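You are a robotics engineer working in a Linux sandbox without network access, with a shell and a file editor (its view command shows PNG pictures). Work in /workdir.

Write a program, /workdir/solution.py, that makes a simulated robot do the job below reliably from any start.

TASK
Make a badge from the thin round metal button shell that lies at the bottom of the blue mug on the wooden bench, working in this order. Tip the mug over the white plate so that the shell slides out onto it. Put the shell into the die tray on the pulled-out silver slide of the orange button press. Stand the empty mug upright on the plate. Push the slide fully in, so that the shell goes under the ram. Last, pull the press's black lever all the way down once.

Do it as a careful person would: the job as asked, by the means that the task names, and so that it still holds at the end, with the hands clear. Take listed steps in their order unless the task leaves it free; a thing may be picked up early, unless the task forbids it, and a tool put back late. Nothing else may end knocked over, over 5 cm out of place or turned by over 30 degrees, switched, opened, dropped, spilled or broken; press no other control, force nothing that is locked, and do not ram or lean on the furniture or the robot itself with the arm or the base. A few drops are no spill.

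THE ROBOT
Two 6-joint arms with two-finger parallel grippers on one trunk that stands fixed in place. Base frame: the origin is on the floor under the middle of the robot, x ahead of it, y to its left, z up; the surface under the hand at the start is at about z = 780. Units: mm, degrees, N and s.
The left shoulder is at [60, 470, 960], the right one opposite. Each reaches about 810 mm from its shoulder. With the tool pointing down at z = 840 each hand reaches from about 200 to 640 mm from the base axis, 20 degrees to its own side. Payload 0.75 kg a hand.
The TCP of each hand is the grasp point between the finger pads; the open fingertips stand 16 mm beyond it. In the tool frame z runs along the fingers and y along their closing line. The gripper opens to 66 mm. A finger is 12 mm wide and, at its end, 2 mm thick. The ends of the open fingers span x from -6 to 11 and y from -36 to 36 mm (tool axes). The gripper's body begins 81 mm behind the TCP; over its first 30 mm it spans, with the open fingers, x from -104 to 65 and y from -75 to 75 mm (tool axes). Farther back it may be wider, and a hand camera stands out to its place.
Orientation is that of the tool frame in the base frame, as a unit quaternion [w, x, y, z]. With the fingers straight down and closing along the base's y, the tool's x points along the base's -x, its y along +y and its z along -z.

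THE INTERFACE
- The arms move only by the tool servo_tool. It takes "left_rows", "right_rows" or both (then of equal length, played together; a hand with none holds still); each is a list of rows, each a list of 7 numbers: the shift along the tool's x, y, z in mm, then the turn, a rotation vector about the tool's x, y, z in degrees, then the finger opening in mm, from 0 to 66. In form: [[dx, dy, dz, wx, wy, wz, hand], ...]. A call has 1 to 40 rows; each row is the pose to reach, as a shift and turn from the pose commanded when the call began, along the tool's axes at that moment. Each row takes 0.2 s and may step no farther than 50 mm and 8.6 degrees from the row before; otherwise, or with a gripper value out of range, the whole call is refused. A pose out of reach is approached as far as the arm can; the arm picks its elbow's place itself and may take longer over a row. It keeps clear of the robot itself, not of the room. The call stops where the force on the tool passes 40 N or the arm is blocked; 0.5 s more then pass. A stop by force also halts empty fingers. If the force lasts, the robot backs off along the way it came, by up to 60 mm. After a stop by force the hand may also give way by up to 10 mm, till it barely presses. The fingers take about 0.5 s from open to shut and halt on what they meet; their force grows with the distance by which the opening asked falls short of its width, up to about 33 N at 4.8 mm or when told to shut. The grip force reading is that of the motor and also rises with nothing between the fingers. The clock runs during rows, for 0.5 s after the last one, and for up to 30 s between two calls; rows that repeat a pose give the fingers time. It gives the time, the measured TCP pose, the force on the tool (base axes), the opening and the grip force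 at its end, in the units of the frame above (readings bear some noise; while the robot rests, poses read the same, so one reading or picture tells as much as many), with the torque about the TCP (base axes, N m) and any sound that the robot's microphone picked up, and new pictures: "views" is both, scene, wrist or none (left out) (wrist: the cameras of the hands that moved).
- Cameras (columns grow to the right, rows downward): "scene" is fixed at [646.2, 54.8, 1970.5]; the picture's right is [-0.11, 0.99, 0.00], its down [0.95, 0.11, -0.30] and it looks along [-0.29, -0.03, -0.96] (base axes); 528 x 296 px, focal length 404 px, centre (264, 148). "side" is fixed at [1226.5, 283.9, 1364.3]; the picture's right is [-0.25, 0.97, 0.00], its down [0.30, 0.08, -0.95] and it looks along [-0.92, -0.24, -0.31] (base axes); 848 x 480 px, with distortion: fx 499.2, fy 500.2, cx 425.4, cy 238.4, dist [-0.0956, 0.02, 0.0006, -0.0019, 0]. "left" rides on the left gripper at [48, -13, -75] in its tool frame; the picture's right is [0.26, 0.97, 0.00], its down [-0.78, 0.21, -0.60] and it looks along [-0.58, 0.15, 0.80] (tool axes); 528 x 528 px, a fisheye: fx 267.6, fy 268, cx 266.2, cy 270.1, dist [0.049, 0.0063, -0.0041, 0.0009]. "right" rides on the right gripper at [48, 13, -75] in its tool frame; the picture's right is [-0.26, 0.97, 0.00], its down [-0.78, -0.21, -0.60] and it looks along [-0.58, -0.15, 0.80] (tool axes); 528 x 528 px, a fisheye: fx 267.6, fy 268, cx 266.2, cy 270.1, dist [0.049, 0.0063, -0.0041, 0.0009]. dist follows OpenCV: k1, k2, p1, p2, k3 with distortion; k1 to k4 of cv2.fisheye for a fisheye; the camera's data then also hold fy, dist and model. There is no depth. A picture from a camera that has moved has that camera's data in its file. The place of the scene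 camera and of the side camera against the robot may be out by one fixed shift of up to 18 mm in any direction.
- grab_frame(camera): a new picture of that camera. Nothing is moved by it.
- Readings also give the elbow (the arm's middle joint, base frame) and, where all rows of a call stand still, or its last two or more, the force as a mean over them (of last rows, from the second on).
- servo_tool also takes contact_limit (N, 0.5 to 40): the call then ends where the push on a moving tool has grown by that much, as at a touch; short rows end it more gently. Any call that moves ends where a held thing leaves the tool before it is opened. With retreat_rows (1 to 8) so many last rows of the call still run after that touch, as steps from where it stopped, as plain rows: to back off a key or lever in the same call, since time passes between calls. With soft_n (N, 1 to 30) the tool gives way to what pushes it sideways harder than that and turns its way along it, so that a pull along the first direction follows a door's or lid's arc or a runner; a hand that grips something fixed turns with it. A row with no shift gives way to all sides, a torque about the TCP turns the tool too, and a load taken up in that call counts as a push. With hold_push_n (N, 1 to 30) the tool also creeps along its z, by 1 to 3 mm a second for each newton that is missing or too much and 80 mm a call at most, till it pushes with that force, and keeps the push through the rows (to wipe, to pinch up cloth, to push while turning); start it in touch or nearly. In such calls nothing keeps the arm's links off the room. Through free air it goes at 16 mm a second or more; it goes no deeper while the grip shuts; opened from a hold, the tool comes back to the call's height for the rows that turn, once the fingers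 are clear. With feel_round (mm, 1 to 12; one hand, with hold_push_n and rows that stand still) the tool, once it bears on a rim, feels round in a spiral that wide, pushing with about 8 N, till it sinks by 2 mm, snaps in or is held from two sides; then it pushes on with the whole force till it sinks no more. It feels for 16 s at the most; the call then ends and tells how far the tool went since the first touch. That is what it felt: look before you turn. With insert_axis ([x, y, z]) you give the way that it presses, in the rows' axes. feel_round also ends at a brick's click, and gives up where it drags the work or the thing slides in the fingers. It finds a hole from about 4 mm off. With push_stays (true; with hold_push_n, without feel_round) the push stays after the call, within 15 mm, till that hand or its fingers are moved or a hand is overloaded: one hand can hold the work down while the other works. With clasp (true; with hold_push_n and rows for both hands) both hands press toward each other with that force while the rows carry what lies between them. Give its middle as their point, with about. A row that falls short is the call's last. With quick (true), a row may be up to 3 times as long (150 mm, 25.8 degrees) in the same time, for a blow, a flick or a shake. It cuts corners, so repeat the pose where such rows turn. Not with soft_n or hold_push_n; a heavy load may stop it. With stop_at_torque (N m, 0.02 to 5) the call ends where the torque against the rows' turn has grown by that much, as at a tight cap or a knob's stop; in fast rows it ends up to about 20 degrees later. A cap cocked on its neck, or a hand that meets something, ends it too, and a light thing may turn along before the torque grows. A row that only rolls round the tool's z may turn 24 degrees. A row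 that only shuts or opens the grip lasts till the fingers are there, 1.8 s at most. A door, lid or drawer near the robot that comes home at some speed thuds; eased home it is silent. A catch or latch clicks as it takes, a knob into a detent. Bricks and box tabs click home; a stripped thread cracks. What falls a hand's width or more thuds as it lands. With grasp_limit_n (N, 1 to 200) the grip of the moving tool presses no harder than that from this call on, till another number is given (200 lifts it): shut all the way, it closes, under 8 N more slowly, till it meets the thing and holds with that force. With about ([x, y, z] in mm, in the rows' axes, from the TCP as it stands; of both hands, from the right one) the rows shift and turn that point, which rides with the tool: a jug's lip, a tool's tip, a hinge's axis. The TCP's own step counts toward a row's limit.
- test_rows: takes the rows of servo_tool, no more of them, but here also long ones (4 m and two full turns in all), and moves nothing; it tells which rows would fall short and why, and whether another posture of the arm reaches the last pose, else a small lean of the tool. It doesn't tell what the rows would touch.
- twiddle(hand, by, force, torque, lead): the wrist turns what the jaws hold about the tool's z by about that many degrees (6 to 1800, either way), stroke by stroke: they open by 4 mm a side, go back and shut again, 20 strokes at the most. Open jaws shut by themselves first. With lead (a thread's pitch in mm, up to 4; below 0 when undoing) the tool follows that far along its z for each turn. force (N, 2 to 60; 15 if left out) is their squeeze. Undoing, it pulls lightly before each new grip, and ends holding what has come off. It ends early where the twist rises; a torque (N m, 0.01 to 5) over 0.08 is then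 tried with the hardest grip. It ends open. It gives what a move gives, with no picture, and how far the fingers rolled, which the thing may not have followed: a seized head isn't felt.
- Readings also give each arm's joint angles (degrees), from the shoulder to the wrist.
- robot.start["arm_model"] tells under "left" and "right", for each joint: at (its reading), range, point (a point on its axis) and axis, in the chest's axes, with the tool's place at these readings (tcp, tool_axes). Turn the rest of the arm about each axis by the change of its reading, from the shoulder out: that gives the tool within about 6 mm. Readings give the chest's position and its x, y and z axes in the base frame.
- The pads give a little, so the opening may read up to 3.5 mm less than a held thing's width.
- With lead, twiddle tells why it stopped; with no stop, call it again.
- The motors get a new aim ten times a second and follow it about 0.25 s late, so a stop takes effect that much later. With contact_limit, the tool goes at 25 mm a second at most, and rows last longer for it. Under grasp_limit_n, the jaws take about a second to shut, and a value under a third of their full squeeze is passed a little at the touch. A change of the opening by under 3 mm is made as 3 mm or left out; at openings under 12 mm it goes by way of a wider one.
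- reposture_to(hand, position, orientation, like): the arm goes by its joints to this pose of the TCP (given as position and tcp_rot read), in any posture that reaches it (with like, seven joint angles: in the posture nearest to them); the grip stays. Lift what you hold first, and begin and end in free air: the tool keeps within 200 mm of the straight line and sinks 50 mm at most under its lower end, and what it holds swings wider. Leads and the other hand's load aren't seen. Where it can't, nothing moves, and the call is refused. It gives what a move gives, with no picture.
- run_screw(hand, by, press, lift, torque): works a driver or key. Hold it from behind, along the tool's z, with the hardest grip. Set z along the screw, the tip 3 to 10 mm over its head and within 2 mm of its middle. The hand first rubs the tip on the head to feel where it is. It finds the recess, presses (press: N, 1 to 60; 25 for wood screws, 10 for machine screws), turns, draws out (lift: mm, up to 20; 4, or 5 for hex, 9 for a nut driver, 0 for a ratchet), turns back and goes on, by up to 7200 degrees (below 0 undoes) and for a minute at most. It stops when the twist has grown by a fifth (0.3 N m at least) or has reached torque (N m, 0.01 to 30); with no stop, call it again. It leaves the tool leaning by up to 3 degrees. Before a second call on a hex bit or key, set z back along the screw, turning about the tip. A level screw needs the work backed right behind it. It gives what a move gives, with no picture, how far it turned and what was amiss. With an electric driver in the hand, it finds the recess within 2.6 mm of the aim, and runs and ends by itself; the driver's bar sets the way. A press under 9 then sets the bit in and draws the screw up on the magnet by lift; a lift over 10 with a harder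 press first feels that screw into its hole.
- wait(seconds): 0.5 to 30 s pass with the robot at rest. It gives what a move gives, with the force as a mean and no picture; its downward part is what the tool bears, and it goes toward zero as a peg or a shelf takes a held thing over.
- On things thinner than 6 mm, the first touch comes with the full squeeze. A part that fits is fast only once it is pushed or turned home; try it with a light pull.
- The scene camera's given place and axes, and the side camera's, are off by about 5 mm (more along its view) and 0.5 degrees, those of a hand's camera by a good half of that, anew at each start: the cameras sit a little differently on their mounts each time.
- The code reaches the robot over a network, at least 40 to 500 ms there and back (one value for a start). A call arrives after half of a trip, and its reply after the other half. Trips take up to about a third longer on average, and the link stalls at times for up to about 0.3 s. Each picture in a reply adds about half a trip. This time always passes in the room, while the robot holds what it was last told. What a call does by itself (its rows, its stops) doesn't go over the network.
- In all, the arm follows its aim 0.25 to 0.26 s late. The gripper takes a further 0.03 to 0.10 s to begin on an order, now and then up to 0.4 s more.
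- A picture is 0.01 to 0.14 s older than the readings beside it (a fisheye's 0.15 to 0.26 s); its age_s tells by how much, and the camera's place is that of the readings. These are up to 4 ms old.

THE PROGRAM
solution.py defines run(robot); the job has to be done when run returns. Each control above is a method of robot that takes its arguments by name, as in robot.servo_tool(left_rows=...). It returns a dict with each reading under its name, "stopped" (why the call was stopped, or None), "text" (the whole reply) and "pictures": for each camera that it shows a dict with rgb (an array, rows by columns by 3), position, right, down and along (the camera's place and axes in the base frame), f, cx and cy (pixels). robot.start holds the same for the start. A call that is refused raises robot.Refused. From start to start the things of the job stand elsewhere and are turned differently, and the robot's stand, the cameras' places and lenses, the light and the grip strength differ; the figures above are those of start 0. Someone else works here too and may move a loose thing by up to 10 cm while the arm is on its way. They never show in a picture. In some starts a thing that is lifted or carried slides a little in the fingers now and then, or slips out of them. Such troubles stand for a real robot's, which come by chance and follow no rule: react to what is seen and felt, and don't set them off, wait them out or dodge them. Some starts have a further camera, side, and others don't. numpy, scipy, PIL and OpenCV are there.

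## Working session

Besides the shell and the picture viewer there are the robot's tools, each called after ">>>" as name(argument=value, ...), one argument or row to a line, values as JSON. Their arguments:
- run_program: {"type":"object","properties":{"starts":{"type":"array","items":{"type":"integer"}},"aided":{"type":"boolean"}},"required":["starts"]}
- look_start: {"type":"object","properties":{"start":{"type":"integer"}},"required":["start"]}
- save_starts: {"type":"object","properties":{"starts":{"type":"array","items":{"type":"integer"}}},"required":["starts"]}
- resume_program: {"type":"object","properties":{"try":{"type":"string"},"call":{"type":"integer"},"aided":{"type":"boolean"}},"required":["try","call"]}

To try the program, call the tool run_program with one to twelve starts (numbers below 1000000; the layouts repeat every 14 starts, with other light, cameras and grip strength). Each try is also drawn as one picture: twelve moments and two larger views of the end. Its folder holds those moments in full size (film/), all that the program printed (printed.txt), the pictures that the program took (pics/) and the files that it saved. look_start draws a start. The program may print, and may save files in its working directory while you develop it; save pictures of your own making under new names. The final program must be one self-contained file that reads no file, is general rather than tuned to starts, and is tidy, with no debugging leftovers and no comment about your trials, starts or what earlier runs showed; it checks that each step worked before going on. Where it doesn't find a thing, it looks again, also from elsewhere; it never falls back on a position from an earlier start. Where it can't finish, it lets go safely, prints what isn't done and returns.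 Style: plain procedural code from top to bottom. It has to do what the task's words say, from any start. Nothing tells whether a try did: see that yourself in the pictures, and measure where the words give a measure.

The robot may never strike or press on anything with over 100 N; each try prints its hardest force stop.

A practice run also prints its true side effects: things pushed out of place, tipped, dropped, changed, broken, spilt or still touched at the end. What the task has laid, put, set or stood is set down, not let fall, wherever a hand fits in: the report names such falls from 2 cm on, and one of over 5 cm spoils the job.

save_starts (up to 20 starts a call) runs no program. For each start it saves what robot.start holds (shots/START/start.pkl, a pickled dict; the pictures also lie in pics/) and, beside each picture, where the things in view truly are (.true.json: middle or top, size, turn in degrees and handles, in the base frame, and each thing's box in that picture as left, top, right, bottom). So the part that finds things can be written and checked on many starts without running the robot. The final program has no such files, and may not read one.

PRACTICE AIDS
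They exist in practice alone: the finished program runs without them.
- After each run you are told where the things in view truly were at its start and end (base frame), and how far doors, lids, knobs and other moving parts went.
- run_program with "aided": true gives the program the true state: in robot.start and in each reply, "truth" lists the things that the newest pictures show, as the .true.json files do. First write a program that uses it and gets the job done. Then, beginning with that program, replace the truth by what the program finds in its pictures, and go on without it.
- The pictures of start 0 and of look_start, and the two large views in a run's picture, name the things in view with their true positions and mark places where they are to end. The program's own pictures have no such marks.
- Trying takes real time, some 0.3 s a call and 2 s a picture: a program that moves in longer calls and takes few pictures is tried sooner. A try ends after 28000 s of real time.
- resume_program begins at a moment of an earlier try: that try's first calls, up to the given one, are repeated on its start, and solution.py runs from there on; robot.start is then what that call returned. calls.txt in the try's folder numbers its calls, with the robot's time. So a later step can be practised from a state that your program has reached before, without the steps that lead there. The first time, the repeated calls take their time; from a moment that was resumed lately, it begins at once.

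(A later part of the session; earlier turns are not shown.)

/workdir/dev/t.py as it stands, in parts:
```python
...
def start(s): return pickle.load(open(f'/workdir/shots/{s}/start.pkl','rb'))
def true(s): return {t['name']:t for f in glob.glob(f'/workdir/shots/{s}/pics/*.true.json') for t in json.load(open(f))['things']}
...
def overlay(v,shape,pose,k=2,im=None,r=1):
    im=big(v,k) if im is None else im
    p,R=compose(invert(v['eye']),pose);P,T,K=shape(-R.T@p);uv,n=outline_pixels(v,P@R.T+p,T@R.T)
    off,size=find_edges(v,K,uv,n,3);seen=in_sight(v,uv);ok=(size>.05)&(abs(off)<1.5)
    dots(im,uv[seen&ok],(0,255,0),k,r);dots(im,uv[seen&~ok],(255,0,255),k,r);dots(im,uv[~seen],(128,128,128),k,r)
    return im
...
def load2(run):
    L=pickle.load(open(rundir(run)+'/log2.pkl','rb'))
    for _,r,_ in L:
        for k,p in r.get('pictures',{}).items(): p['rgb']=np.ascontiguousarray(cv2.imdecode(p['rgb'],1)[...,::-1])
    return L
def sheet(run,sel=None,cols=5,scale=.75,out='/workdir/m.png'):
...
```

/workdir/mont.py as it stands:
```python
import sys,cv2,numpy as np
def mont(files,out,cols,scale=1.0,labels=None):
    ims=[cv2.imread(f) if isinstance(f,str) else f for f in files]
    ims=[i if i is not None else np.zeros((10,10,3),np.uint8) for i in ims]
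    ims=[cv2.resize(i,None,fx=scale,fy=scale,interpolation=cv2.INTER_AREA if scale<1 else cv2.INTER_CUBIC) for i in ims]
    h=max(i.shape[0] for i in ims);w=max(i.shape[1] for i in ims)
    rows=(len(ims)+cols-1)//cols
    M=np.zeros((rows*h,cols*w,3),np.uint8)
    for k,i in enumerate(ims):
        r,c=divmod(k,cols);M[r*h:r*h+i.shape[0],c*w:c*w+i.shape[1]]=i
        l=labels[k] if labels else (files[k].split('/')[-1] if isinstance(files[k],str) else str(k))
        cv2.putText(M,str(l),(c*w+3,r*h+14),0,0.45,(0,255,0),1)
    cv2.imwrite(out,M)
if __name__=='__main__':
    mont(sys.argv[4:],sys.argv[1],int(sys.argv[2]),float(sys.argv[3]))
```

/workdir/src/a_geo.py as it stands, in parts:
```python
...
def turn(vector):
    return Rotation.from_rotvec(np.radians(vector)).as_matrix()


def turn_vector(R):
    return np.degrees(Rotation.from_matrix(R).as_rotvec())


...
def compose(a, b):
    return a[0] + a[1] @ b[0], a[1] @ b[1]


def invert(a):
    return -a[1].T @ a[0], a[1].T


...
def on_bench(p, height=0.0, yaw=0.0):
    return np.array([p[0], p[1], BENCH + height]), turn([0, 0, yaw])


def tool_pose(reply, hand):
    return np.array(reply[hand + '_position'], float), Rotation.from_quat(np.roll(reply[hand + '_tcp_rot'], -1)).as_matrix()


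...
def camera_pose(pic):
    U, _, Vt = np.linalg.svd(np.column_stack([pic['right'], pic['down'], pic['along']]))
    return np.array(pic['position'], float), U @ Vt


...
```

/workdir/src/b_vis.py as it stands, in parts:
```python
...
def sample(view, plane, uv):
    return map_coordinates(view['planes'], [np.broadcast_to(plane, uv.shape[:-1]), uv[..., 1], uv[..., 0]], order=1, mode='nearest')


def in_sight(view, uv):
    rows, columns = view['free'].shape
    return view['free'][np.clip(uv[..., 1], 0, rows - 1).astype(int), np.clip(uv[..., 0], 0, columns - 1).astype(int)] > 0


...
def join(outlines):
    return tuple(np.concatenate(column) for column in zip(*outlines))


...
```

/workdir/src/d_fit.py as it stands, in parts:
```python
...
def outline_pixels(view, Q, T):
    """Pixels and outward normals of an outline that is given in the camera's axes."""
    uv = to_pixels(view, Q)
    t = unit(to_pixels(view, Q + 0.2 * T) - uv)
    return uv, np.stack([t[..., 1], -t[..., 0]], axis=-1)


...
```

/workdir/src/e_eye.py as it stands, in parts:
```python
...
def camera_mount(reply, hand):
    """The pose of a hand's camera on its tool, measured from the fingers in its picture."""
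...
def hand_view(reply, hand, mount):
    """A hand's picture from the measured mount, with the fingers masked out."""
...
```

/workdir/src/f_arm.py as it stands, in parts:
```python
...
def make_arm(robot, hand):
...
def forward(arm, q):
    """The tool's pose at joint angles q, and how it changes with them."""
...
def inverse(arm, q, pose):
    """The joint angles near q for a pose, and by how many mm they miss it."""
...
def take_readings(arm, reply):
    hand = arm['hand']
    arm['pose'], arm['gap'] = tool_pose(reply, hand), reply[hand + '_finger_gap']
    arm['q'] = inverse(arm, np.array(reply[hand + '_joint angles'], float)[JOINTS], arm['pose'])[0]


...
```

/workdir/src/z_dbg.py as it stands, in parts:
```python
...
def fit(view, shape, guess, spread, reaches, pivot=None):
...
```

View /workdir/runs/011_start0/film.png

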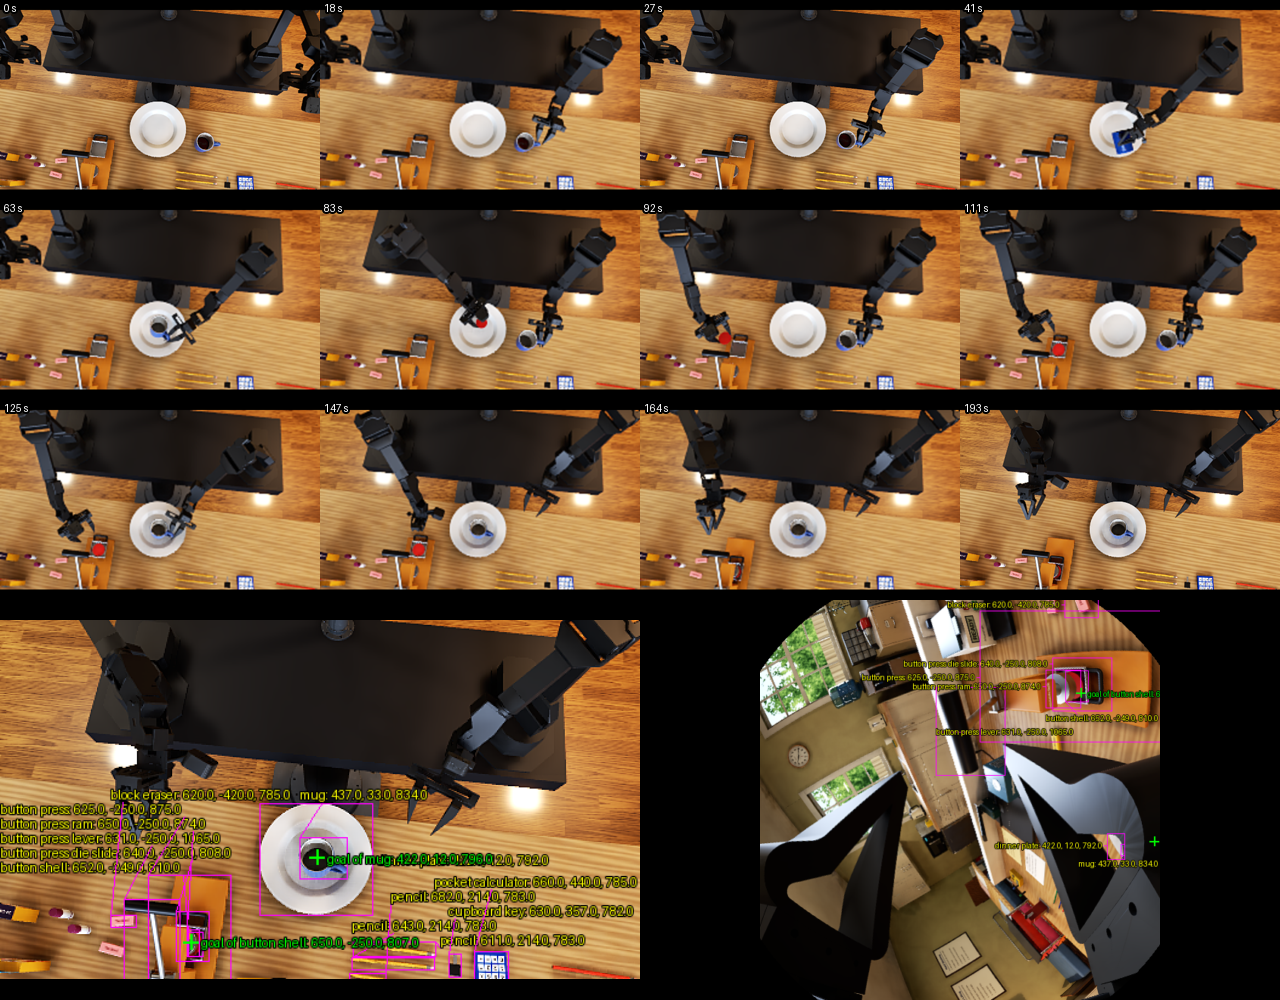

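```bash
cd /workdir; cat > dev/g1.py <<'E'
exec(open('/workdir/dev/t.py').read())
import os
def rundir(run): return f'/workdir/runs/011_start7'
L=load2(11)
for i in (2,5): print(i,L[i][0],L[i][2]['mount'][0],turn_vector(L[i][2]['mount'][1]))
r=L[0][1]; 
for h in ('left','right'):
    print(h,compose(invert(tool_pose(r,h)),camera_pose(r['pictures'][h]))[0], turn_vector(compose(invert(tool_pose(r,h)),camera_pose(r['pictures'][h]))[1]), camera_mount(r,h)[0],turn_vector(camera_mount(r,h)[1]))
sheet(11,lambda i,t:i in(2,5),cols=2,scale=1.3)
E
python dev/g1.py; ls runs/011_start7 runs/011_start7/pics | head -30
```

```text
2 seek/look [ 47.73 -10.66 -73.96] [-31.14 -23.89  72.55]
5 come_up_to_mug/look [ 47.73 -10.66 -73.96] [-31.14 -23.89  72.55]
left [ 48.7  -13.   -75.01] [-31.11 -23.99  72.4 ] [ 47.73 -10.66 -73.98] [-31.13 -23.88  72.56]
right [ 48.5   13.04 -74.98] [-25.6  -33.39 100.71] [ 47.59  11.59 -75.16] [-25.53 -33.38 100.68]
runs/011_start7:
calls.txt
film
film.png
log2.pkl
pics
printed.txt
solution.py
trace.txt

runs/011_start7/pics:
000_left.json
000_left.png
000_right.json
000_right.png
000_scene.json
000_scene.png
000_side.json
000_side.png
003_left.json
003_left.png
007_left.json
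007_left.png
011_left.json
011_left.png
015_left.json
015_left.png
019_left.json
019_left.png
023_left.json
```

View /workdir/m.png

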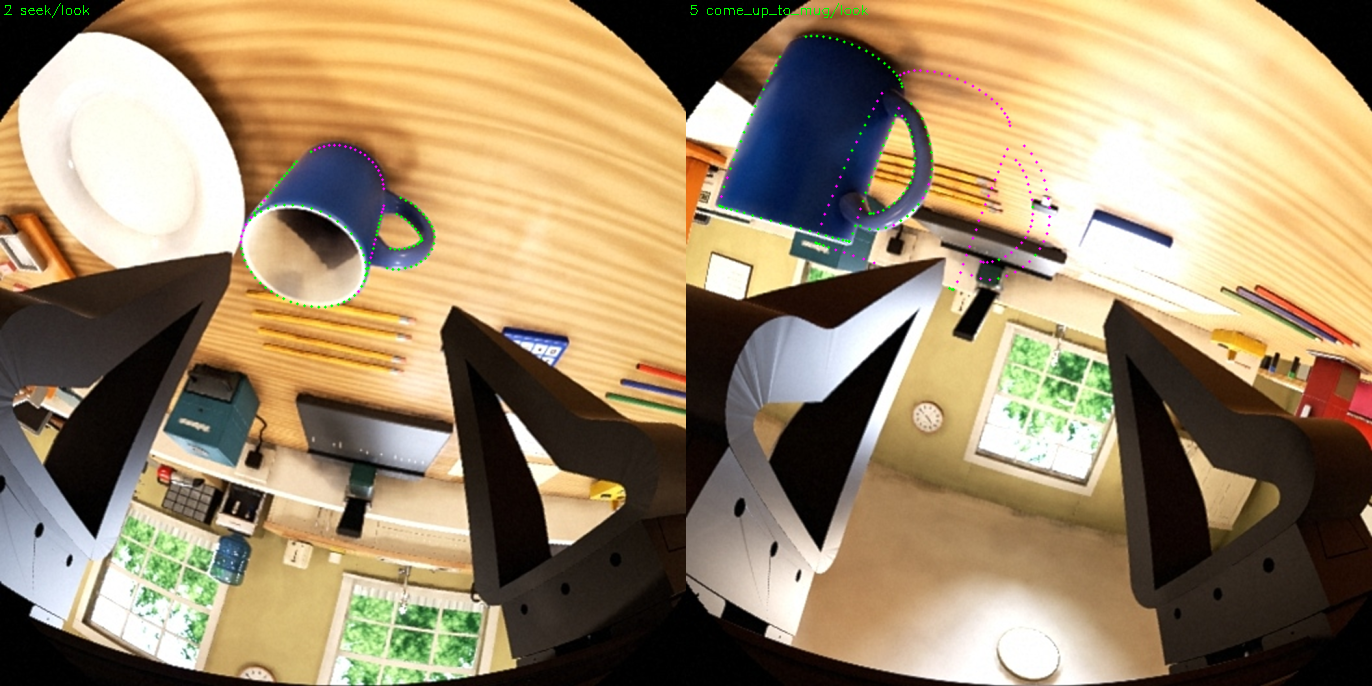

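```bash
cd /workdir; cat >> dev/t.py <<'E'
def rundir(run):
    if isinstance(run,str): return glob.glob(f'/workdir/runs/{int(run.split("_")[0]):03d}_start{run.split("_")[1]}')[0]
    return glob.glob(f'/workdir/runs/{run:03d}_*')[0]
class _F: pass
def arms_of(L):
    f=_F(); f.start=L[0][1]; return {h:make_arm(f,h) for h in ('left','right')}
def true_pose(name,T):
    if name.startswith('mug') and 'mug' in T and T['mug']['tilt']==0:
        m=T['mug'];a=np.radians(m['yaw']);c=np.array(m['centre'],float)
        return np.array([c[0]-18*np.cos(a),c[1]-18*np.sin(a),m['foot_top_z'][0]]),turn([0,0,m['yaw']])
    if ('press' in name or 'lambda' in name) and 'button press lever' in T:
        c=np.array(T['button press lever']['centre'],float); return np.array([c[0]-82,c[1],807.]),np.eye(3)
E
cat > dev/g2.py <<'E'
exec(open('/workdir/dev/t.py').read())
for run in ('11_7','11_0'):
  L=load2(run); A=arms_of(L); T={}
  for h in ('left','right'):
    obs=[];T={}
    for t,r,c in L:
        T.update({x['name']:x for x in r.get('truth') or []})
        if c.get('hand')==h and c['fits'] and not (h=='left' and c['held']):
            n,p,m,*_=max([f for f in c['fits'] if 'shell' not in f[0]] or [('shell',0,0)],key=lambda f:f[2])
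            tp=true_pose(n,T)
            if tp and m>.6:
                tool=tool_pose(r,h); arm=A[h]; take_readings(arm,r)
                real=compose(tp,compose(invert(p),tool))
                obs.append((arm['q'].copy(),tool,real,t,tp))
    if not obs: continue
    def res(d):
        out=[]
        for q,tool,real,t,tp in obs:
            f=forward(A[h],q+d)[0]; seen=compose(f,compose(invert(real),tp))
            out.append(np.r_[(seen[0]-tp[0])/2,turn_vector(seen[1]@tp[1].T)])
        return np.r_[np.concatenate(out),d/10]
    d=least_squares(res,np.zeros(6),loss='soft_l1').x
    print(run,h,'offsets',d)
    for (q,tool,real,t,tp),e in zip(obs,res(d)[:-6].reshape(-1,6)):
        print('  ',t[:24].ljust(24),q.round().astype(int),'err',(real[0]-tool[0]).round(),turn_vector(real[1]@tool[1].T).round(1),'res',(2*e[:3]).round(1),e[3:].round(1))
print({k:np.array(v).round(1).tolist() for k,v in L[0][1]['arm_model']['left'].items()})
E
python dev/g2.py
```

```text
11_7 left offsets [-2.84 -0.91  0.88  7.59 -1.07  0.69]
   seek/look                [ 20   2 107   0  50  -1] err [1. 3. 3.] [-7.6  1.6  5.7] res [-0.2 -0.8  0.6] [ 0.3 -0.2  0.5]
   come_up_to_mug/look      [  9   7 149 -10 -37   6] err [ 3. 41.  1.] [-5.8 -2.3  9.1] res [ 0.3 -1.6 -2.3] [1.7 2.  0.9]
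   seek/look                [ 21  -1 112   0  50   0] err [2. 3. 4.] [-7.6  2.   5.4] res [ 0.5 -0.4  0.4] [ 0.4 -0.6  0.9]
   come_up_to_mug/look      [ 10   7 149  -7 -39   4] err [ 9. 40.  2.] [-4.9 -0.9  8.2] res [-1.1 -0.6 -0.3] [1.  0.6 1.9]
   seek/look                [ 21  -1 112   0  50   0] err [2. 3. 4.] [-7.7  2.2  5.3] res [ 0.6 -0.2  0.5] [ 0.5 -0.7  1. ]
   come_up_to_mug/look      [ 11   7 150  -6 -39   3] err [19. 38. -3.] [-5.3 -1.2  6.6] res [-8.6  3.8  4. ] [1.4 1.  3.4]
   seek/look                [ 21  -1 112   0  50   0] err [2. 3. 3.] [-7.7  2.   5.4] res [ 0.3 -0.   0.5] [ 0.5 -0.5  0.9]
   seek/look                [ 21  -1 112   0  50   0] err [2. 3. 4.] [-7.7  2.1  5.4] res [ 0.4 -0.3  0.2] [ 0.5 -0.6  0.9]
   come_up_to_mug/look      [ 10   7 149 -10 -37   6] err [ 5. 40.  2.] [-5.6 -1.6  9. ] res [ 0.4 -1.5 -1.7] [1.5 1.4 1.1]
11_0 left offsets [ 0.08 -0.08  0.48  0.07 -0.58 -0.65]
   seek/look                [ 29  -4 114   0  50   0] err [ 2.  0. -0.] [ 0.4  0.3 -1.9] res [-0.2 -0.4 -0.3] [-0.3 -0.5  1.2]
   come_up_to_mug/look      [ 35   4 156  28 -45   1] err [-1.  4. -1.] [ 0.6 -1.3 -1.3] res [-0.1 -0.3 -0.3] [0.  1.  1.1]
   come_up_to_mug/look      [ 31  13 148  22 -42   2] err [-4.  1. -1.] [ 0.1 -0.6  0.7] res [ 0.2 -0.1 -0.4] [ 0.5  0.3 -1. ]
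   set_mug_down/look        [ 60  31 124  46 -54  -6] err [-4.  2. -1.] [ 0.4 -0.3  1.8] res [0.6 0.3 1.1] [ 0.4 -0.2 -1.8]
11_0 right offsets [-0.99  0.01  0.04  2.61  0.08  1.06]
   measure_shell/look       [ 13  18 114  51  25 -77] err [ 4. -7.  2.] [ 2.7  1.  -3. ] res [ 0.3  1.1 -0.8] [-0.4 -0.  -0.5]
   measure_shell/look       [ 20  28 102  37  22 -60] err [ 4. -6.  2.] [ 2.3  1.7 -3.2] res [ 0.   0.6 -0.7] [-0.  -0.5 -0.3]
   load_press/look          [ 15  15 114  43  25 -70] err [ 2. -6.  2.] [ 3.   1.1 -3.1] res [ 1.7  0.3 -0.7] [-0.6 -0.  -0.3]
   push_slide/look          [ 42  10 120 -40  34 -21] err [-2. -1. -6.] [ 1.3  0.3 -4.6] res [ 0.2 -0.8  1.2] [0.7 1.  0.9]
   push_slide/look          [ 38  19 118 -46  25 -18] err [ 1. -4. -5.] [ 0.9  0.5 -4.7] res [-1.  -0.5  2.2] [1.  0.6 0.8]
   push_slide/look          [ 35  -3  95 -44  40 -38] err [ 4. -7. -4.] [ 3.3  2.  -0.7] res [-0.6 -0.3 -0.6] [-0.3 -0.3 -1. ]Traceback (most recent call last):
  File "/workdir/dev/g2.py", line 26, in <module>
    print({k:np.array(v).round(1).tolist() for k,v in L[0][1]['arm_model']['left'].items()})
             ~~~~~~~~~~~~~~~~~^^^
numpy._core._exceptions._UFuncOutputCastingError: Cannot cast ufunc 'multiply' output from dtype('float64') to dtype('bool') with casting rule 'same_kind'
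```

```bash
cd /workdir; cat > dev/g3.py <<'E'
exec(open('/workdir/dev/t.py').read())
ims=[];labs=[];D=[]
for s in range(20):
    r=start(s);T=true(s);f=_F();f.start=r
    mug=true_pose('mug',T); plate=on_bench(T['dinner plate']['centre'])
    press=(mug[0]+[80,-480,27],np.eye(3))
    things=[(mug_shape,mug),(plate_shape,plate),(press_shape,press)]
    def world(eye):
        o=[]
        for sh,(p,R) in things:
            P,Tt,K=sh(R.T@(eye-p)); o.append((P@R.T+p,Tt@R.T,K))
        return join(o)
    for h in ('left','right'):
        arm=make_arm(f,h); v=hand_view(r,h,arm['mount']); tool=v['tool']
        O=(np.zeros(3),np.eye(3)); best=(-1,None)
        g=np.arange(-10,10.1,2)
        p,R=invert(v['eye']);P,Tt,K=world(v['eye'][0])
        sc=[]
        for w in np.array(np.meshgrid(g,g,g)).reshape(3,-1).T:
            E=turn(w);pose=(tool[0]-E@tool[0],E);pp,RR=compose((p,R),pose)
            uv,n=outline_pixels(v,P@RR.T+pp,Tt@RR.T);fall=sample(v,K,uv-5*n)-sample(v,K,uv+5*n);seen=in_sight(v,uv)
            sc.append(((np.clip(fall,-.3,.3)*seen).sum()/len(P),pose))
        sc.sort(key=lambda e:-e[0])
        pose,m=max((fit(v,world,x[1],[15,15,15,3,3,3],(10,6,4,2),tool[0]) for x in sc[:4]),key=lambda e:e[1])
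        real=compose(invert(pose),tool); q=inverse(arm,arm['q'],real)[0]; d=q-arm['q']; D.append((d,m))
        print(s,h[0],f'm{m:.2f}','err',(real[0]-tool[0]).round(),turn_vector(real[1]@tool[1].T).round(1),'d',d.round(1))
        if s in(1,7,12): ims.append(overlay(v,world,pose,2,r=2));labs.append(f'{s}{h}')
mont(ims,'/workdir/m.png',3,.45,labs); pickle.dump(D,open('dev/g3.pkl','wb'))
E
time python dev/g3.py
```

```text
0 l m0.41 err [10.  8. -4.] [-1.5  1.  -1.3] d [-2.9  2.2 -1.2  1.4 -0.  -3.7]
0 r m0.25 err [-6. -1. -4.] [ 3.3 -1.4 -0.9] d [-3.2 -2.2  2.8  3.5 -1.8 -1.2]
1 l m0.13 err [2. 1. 5.] [ 0.6  1.3 -2.8] d [ 0.2  1.5 -2.3 -0.6  2.1 -2.8]
1 r m0.24 err [ 2.  4. -1.] [ 0.7 -0.8  2.7] d [ 0.5 -0.3  0.4  0.7 -0.9 -2. ]
2 l m0.13 err [ 2. -2.  2.] [-2.5  0.6 -2.6] d [-1.5  0.9 -1.2  2.6  1.  -3.3]
2 r m0.49 err [ 9. -1.  2.] [-2.3  0.2  0.2] d [ 1.7  1.8 -2.  -2.4  0.4  0.7]
3 l m0.20 err [-5. -8.  3.] [-1.1 -1.1 -2. ] d [ 0.9 -1.3  0.5  1.2 -0.2 -0.7]
3 r m0.28 err [ 1. -2. -5.] [0.7 0.9 1.1] d [-1.   0.5  0.6  0.7 -0.2 -1.9]
4 l m0.14 err [0. 2. 5.] [5.2 0.3 2.1] d [ 3.7  0.7 -1.5 -5.4  1.5  4. ]
4 r m0.20 err [27. -0. 30.] [ 7.7 15.5  9.4] d [ -3.9  17.  -21.3   6.7  20.6  -9.8]
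5 l m0.33 err [ 2.  1. 17.] [3.5 1.3 2.9] d [ 2.7  2.3 -5.4 -3.7  4.6  4.2]
5 r m0.28 err [17. -7.  2.] [-4.3  2.7 -0.7] d [ 1.7  4.9 -4.6 -4.5  2.4  0.9]
6 l m0.42 err [15. -2. -7.] [-5.   1.1  0.4] d [-3.4  3.1 -1.2  5.1 -0.6 -1.5]
6 r m0.31 err [ 2.  6. -2.] [-0.7 -2.   2.6] d [ 2.1 -1.1  1.4 -0.8 -2.3 -0.8]
7 l m0.58 err [ -2. -12.  10.] [-7.3 -1.1  2.2] d [-3.2 -0.5 -1.2  7.8  0.7  1.6]
7 r m0.17 err [ 7. 23. -3.] [10.2 -9.2  3.3] d [-3.4 -4.7  5.6 11.  -9.4 -4.1]
8 l m0.47 err [-18.   1.  18.] [1.1 0.  7. ] d [ 0.6 -2.  -2.  -1.2  4.1  7.2]
8 r m0.42 err [9. 0. 3.] [-0.6  0.7 -7.1] d [ 0.4  2.2 -2.5 -0.6  1.   7.4]
9 l m0.37 err [ 1. 11. -9.] [-4.  -1.7 -1.6] d [-6.  -1.1  2.8  4.2 -3.  -6.5]
9 r m0.25 err [ 0. -1. -5.] [-1.6  1.2  4.4] d [ 1.2  0.5  0.5 -1.7  0.1 -3.7]
10 l m0.15 err [ 30. -27. -37.] [-11.7  -8.8   5.4] d [ -2.9  -2.4  10.5  11.7 -17.1   3.8]
10 r m0.24 err [ 22.  17. -31.] [4.4 8.2 6.9] d [ 0.7  7.8 -0.5  4.2  1.  -5.1]
11 l m0.14 err [3. 9. 8.] [ 1.2 -0.4 -3.5] d [-1.2  0.8 -2.2 -1.3  1.  -5.1]
11 r m0.30 err [ 1.  6. -3.] [ 2.2  2.  -0.6] d [-0.3  1.2 -0.3  2.3  1.1  1. ]
12 l m0.19 err [ 7.  1. 10.] [-3.  -1.6 -2. ] d [-2.6  0.9 -2.7  3.3  0.4 -3.5]
12 r m0.55 err [-6.  6. -8.] [ 5.2 -0.4  1.7] d [-2.9 -1.8  3.4  5.4 -1.7 -3. ]
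13 l m0.34 err [-1. -9.  8.] [-0.4 -1.4  1.2] d [ 2.  -0.5 -1.2  0.3  0.3  3.3]
13 r m0.20 err [ -7. -10.   3.] [ 1.8 -2.   4.8] d [-4.1 -2.2  1.3  2.1 -0.9 -8.2]
14 l m0.41 err [6. 5. 2.] [-0.6  0.9 -0.9] d [-1.6  1.9 -2.1  0.6  1.1 -2.3]
14 r m0.30 err [-0. -0. -9.] [ 3.7 -0.2 -0.8] d [-3.1 -0.6  2.3  3.8 -1.8 -1.2]
15 l m0.15 err [2. 2. 2.] [ 0.4  1.  -3.1] d [-0.1  1.  -1.3 -0.5  1.2 -3.4]
15 r m0.34 err [8. 4. 2.] [ 0.7 -0.   3.1] d [ 0.4  1.7 -1.9  0.7  0.2 -2.5]
16 l m0.18 err [-11.  -6.   1.] [-2.3  0.3 -1.1] d [-0.5 -1.8  1.4  2.4  0.7 -0.8]
16 r m0.52 err [ 9. -1.  3.] [-2.1  0.3  0.3] d [ 1.4  2.  -2.3 -2.2  0.6  0.4]
17 l m0.18 err [ 0. -3. -0.] [-1.3 -0.7 -2.5] d [-0.3 -0.3  0.3  1.3 -0.6 -2.4]
17 r m0.33 err [ 1.  0. -5.] [0.6 0.9 1.2] d [-0.4  0.5  0.6  0.6 -0.1 -1.4]
18 l m0.16 err [-7. 24. -7.] [-8.9  9.6 -8.8] d [-10.9   5.3  -2.2   6.6   8.4 -17.4]
18 r m0.20 err [16. 13. 27.] [ 5.9 13.8  9.3] d [ -0.5  13.5 -17.2   5.6  17.9  -7.2]
19 l m0.40 err [0. 4. 7.] [2.9 0.2 2.4] d [ 1.3  0.6 -2.  -3.   1.6  2.7]
19 r m0.14 err [ -7. -29.  -3.] [ -6.3 -10.7  -8.8] d [ -1.2  -7.9   7.5  -6.9 -10.1   5.9]
real	0m24.912s
user	0m24.120s
sys	0m0.872s
```

View /workdir/m.png

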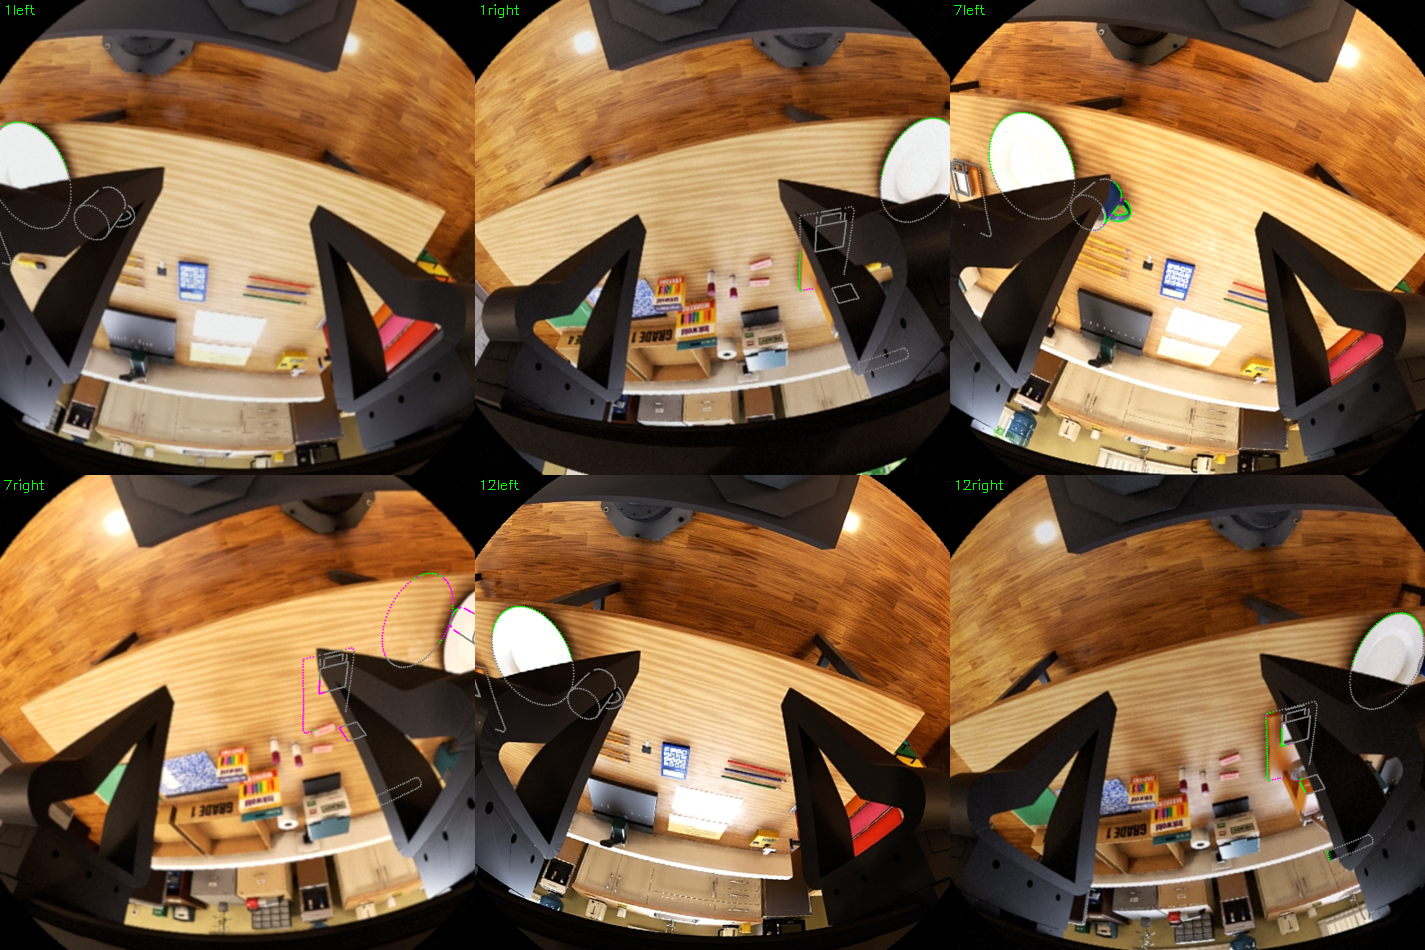

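```bash
cd /workdir; cat > dev/g4.py <<'E'
exec(open('/workdir/dev/t.py').read())
def observations(run):
  L=load2(run); A=arms_of(L); out={}
  for h in ('left','right'):
    obs=[];T={}
    for t,r,c in L:
        T.update({x['name']:x for x in r.get('truth') or []})
        if c.get('hand')==h and c['fits'] and not (h=='left' and c['held']):
            n,p,m,*_=max([f for f in c['fits'] if 'shell' not in f[0]] or [('shell',0,0)],key=lambda f:f[2])
            tp=true_pose(n,T)
            if tp and m>.6:
                tool=tool_pose(r,h); arm=A[h]; take_readings(arm,r)
                obs.append((arm['q'].copy(),compose(invert(tool),p),tp,t,m))
    out[h]=(A[h],obs)
  return out
O={run:observations(run) for run in ('11_7','11_0')}
for run,h,d in (('11_7','left',[-2.84,-.91,.88,7.59,-1.07,.69]),('11_0','right',[-.99,.01,.04,2.61,.08,1.06])):
    arm=O[run][h][0]
    for q in ([0,-19,91,0,109,0],[0,0,105,0,75,0],[0,10,100,0,70,0],[0,20,100,0,60,0],[0,30,90,0,60,0],[0,0,110,0,50,0],[0,20,120,0,40,0]):
        q=np.array(q,float);f=forward(arm,q)[0];print(run,q,f[0].round(),(forward(arm,q+d)[0][0]-f[0]).round())
REST=np.array([0,15,100,0,65,0.])
for run in O:
  for h,(arm,obs) in O[run].items():
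    d=np.zeros(6);S=[]
    for q,rel,tp,t,m in obs:
        e0=compose(forward(arm,q+d)[0],rel)
        S.append((q,rel,tp[0][2]))
        def misfit(d):
            o=[(forward(arm,REST+d)[0][0]-forward(arm,REST)[0][0])/5,d/[3,2,2,5,3,4]]
            for q,rel,z in S:
                p,R=compose(forward(arm,q+d)[0],rel);o.append([(p[2]-z)/3,*np.degrees(R[:2,2])/1.3])
            return np.concatenate(o)
        d=least_squares(misfit,d).x
        e1=compose(forward(arm,q+d)[0],rel)
        print(run,h[0],t[:16].ljust(16),f'm{m:.2f} before',(e0[0]-tp[0]).round(),turn_vector(e0[1]@tp[1].T).round(1),'after',(e1[0]-tp[0]).round(),turn_vector(e1[1]@tp[1].T).round(1),'d',d.round(1))
E
time python dev/g4.py
```

```text
11_7 [  0. -19.  91.   0. 109.   0.] [ 300.  470. 1156.] [ -1. -13.   1.]
11_7 [  0.   0. 105.   0.  75.   0.] [409. 470. 982.] [ 0. -8.  3.]
11_7 [  0.  10. 100.   0.  70.   0.] [452. 470. 943.] [ 1. -5.  3.]
11_7 [  0.  20. 100.   0.  60.   0.] [478. 470. 872.] [ 1. -2.  4.]
11_7 [ 0. 30. 90.  0. 60.  0.] [521. 470. 840.] [2. 0. 5.]
11_7 [  0.   0. 110.   0.  50.   0.] [470. 470. 970.] [-0.  0.  4.]
11_7 [  0.  20. 120.   0.  40.   0.] [411. 470. 792.] [1. 1. 3.]
11_0 [  0. -19.  91.   0. 109.   0.] [ 300. -470. 1156.] [-0.  4. -0.]
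11_0 [  0.   0. 105.   0.  75.   0.] [ 409. -470.  983.] [-0.  3. -0.]
11_0 [  0.  10. 100.   0.  70.   0.] [ 453. -470.  943.] [-0.  2. -0.]
11_0 [  0.  20. 100.   0.  60.   0.] [ 478. -470.  872.] [-0.  1. -0.]
11_0 [ 0. 30. 90.  0. 60.  0.] [ 521. -470.  840.] [-0. -0. -0.]
11_0 [  0.   0. 110.   0.  50.   0.] [ 470. -470.  970.] [-0. -0. -0.]
11_0 [  0.  20. 120.   0.  40.   0.] [ 411. -470.  792.] [-0. -0. -0.]
11_7 l seek/look        m0.78 before [ 0. 16. -7.] [ 7.6 -1.6 -5.7] after [ 2.  3. -1.] [0.7 0.  1.4] d [-2.7 -0.5  0.4  6.6 -0.8  2.2]
11_7 l come_up_to_mug/l m0.92 before [ 0. -7. -2.] [0.9 2.3 0.6] after [ 1. -7.  1.] [0.6 1.8 0.5] d [-2.7 -0.6  0.8  6.6 -1.7  2.3]
11_7 l seek/look        m0.82 before [ 5.  3. -1.] [ 0.7 -0.9  2. ] after [ 5.  3. -0.] [ 0.3 -0.7  2.3] d [-2.9 -0.6  0.7  7.1 -1.5  2.3]
11_7 l come_up_to_mug/l m0.70 before [ 1. -3.  3.] [-0.2  0.5  2.2] after [ 2. -2.  2.] [0.1 0.5 2.2] d [-3.  -0.5  0.7  7.2 -1.5  1.9]
11_7 l seek/look        m0.80 before [ 5.  2. -1.] [ 0.4 -0.8  2.1] after [ 5.  2. -0.] [ 0.3 -0.6  2.3] d [-3.1 -0.5  0.6  7.5 -1.4  1.8]
11_7 l come_up_to_mug/l m0.63 before [-5.  4.  6.] [0.4 1.  4.1] after [-4.  5.  5.] [0.6 1.  4.2] d [-3.2 -0.3  0.4  7.7 -1.3  1.5]
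11_7 l seek/look        m0.82 before [ 5.  2. -1.] [ 0.2 -0.4  2. ] after [ 4.  2. -1.] [ 0.1 -0.4  2. ] d [-3.2 -0.3  0.4  7.7 -1.2  1.5]
11_7 l seek/look        m0.82 before [ 5.  1. -1.] [ 0.1 -0.4  2.1] after [ 4.  1. -1.] [ 0.1 -0.4  2.1] d [-3.2 -0.3  0.4  7.8 -1.2  1.5]
11_7 l come_up_to_mug/l m0.90 before [ 5.  1. -1.] [0.8 1.5 1.9] after [ 6.  1. -1.] [0.7 1.4 2. ] d [-3.2 -0.3  0.4  7.8 -1.3  1.5]
11_0 l seek/look        m0.83 before [1. 1. 1.] [-0.4 -0.3  1.9] after [-1.  2.  0.] [-0.1 -0.1  1.7] d [ 0.1  0.1 -0.1 -0.2  0.3 -0.1]
11_0 l come_up_to_mug/l m0.91 before [ 0. -4. -1.] [-0.5  1.6  1. ] after [ 0. -2.  0.] [0.1 0.9 0.9] d [ 0.1 -0.   0.3 -0.1 -0.4 -0.7]
11_0 l come_up_to_mug/l m0.90 before [ 1. -1. -0.] [ 0.6  0.3 -1.2] after [ 1. -2.  0.] [ 0.4  0.3 -1.2] d [ 0.1  0.   0.3 -0.2 -0.5 -0.5]
11_0 l set_mug_down/loo m0.90 before [ 1. -2.  2.] [ 0.2 -0.2 -2. ] after [ 1. -1.  1.] [ 0.1 -0.1 -1.8] d [ 0.   0.1  0.1 -0.  -0.4 -0.5]
11_0 r measure_shell/lo m0.83 before [-6.  6. -4.] [-2.7 -1.   3. ] after [ 1.  2. -0.] [-0.3  0.  -0.4] d [-1.   0.  -0.2  2.5  0.3  1.2]
11_0 r measure_shell/lo m0.65 before [ 0.  1. -0.] [ 0.  -0.4 -0.2] after [ 0.  1. -0.] [ 0.  -0.3 -0.2] d [-1.   0.1 -0.2  2.4  0.5  1.3]
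11_0 r load_press/look  m0.77 before [ 2.  1. -0.] [-0.5  0.2 -0.1] after [ 2.  0. -0.] [-0.4  0.2 -0.4] d [-1.1  0.1 -0.2  2.7  0.4  1.3]
11_0 r push_slide/look  m0.64 before [ 1. -3.  2.] [0.6 1.  0.5] after [ 1. -3.  1.] [0.3 1.1 0.6] d [-1.2  0.1 -0.3  2.7  0.6  0.8]
11_0 r push_slide/look  m0.68 before [ 1. -3.  2.] [0.6 0.6 0.5] after [ 1. -3.  2.] [0.4 0.7 0.6] d [-1.2  0.3 -0.5  2.8  0.8  0.5]
11_0 r push_slide/look  m0.93 before [-1. -6. -1.] [-0.8  0.  -1.4] after [-0. -4. -1.] [-0.5 -0.1 -1.5] d [-1.2  0.3 -0.5  2.8  0.7  0.8]
real	0m1.878s
user	0m1.860s
sys	0m0.184s
```

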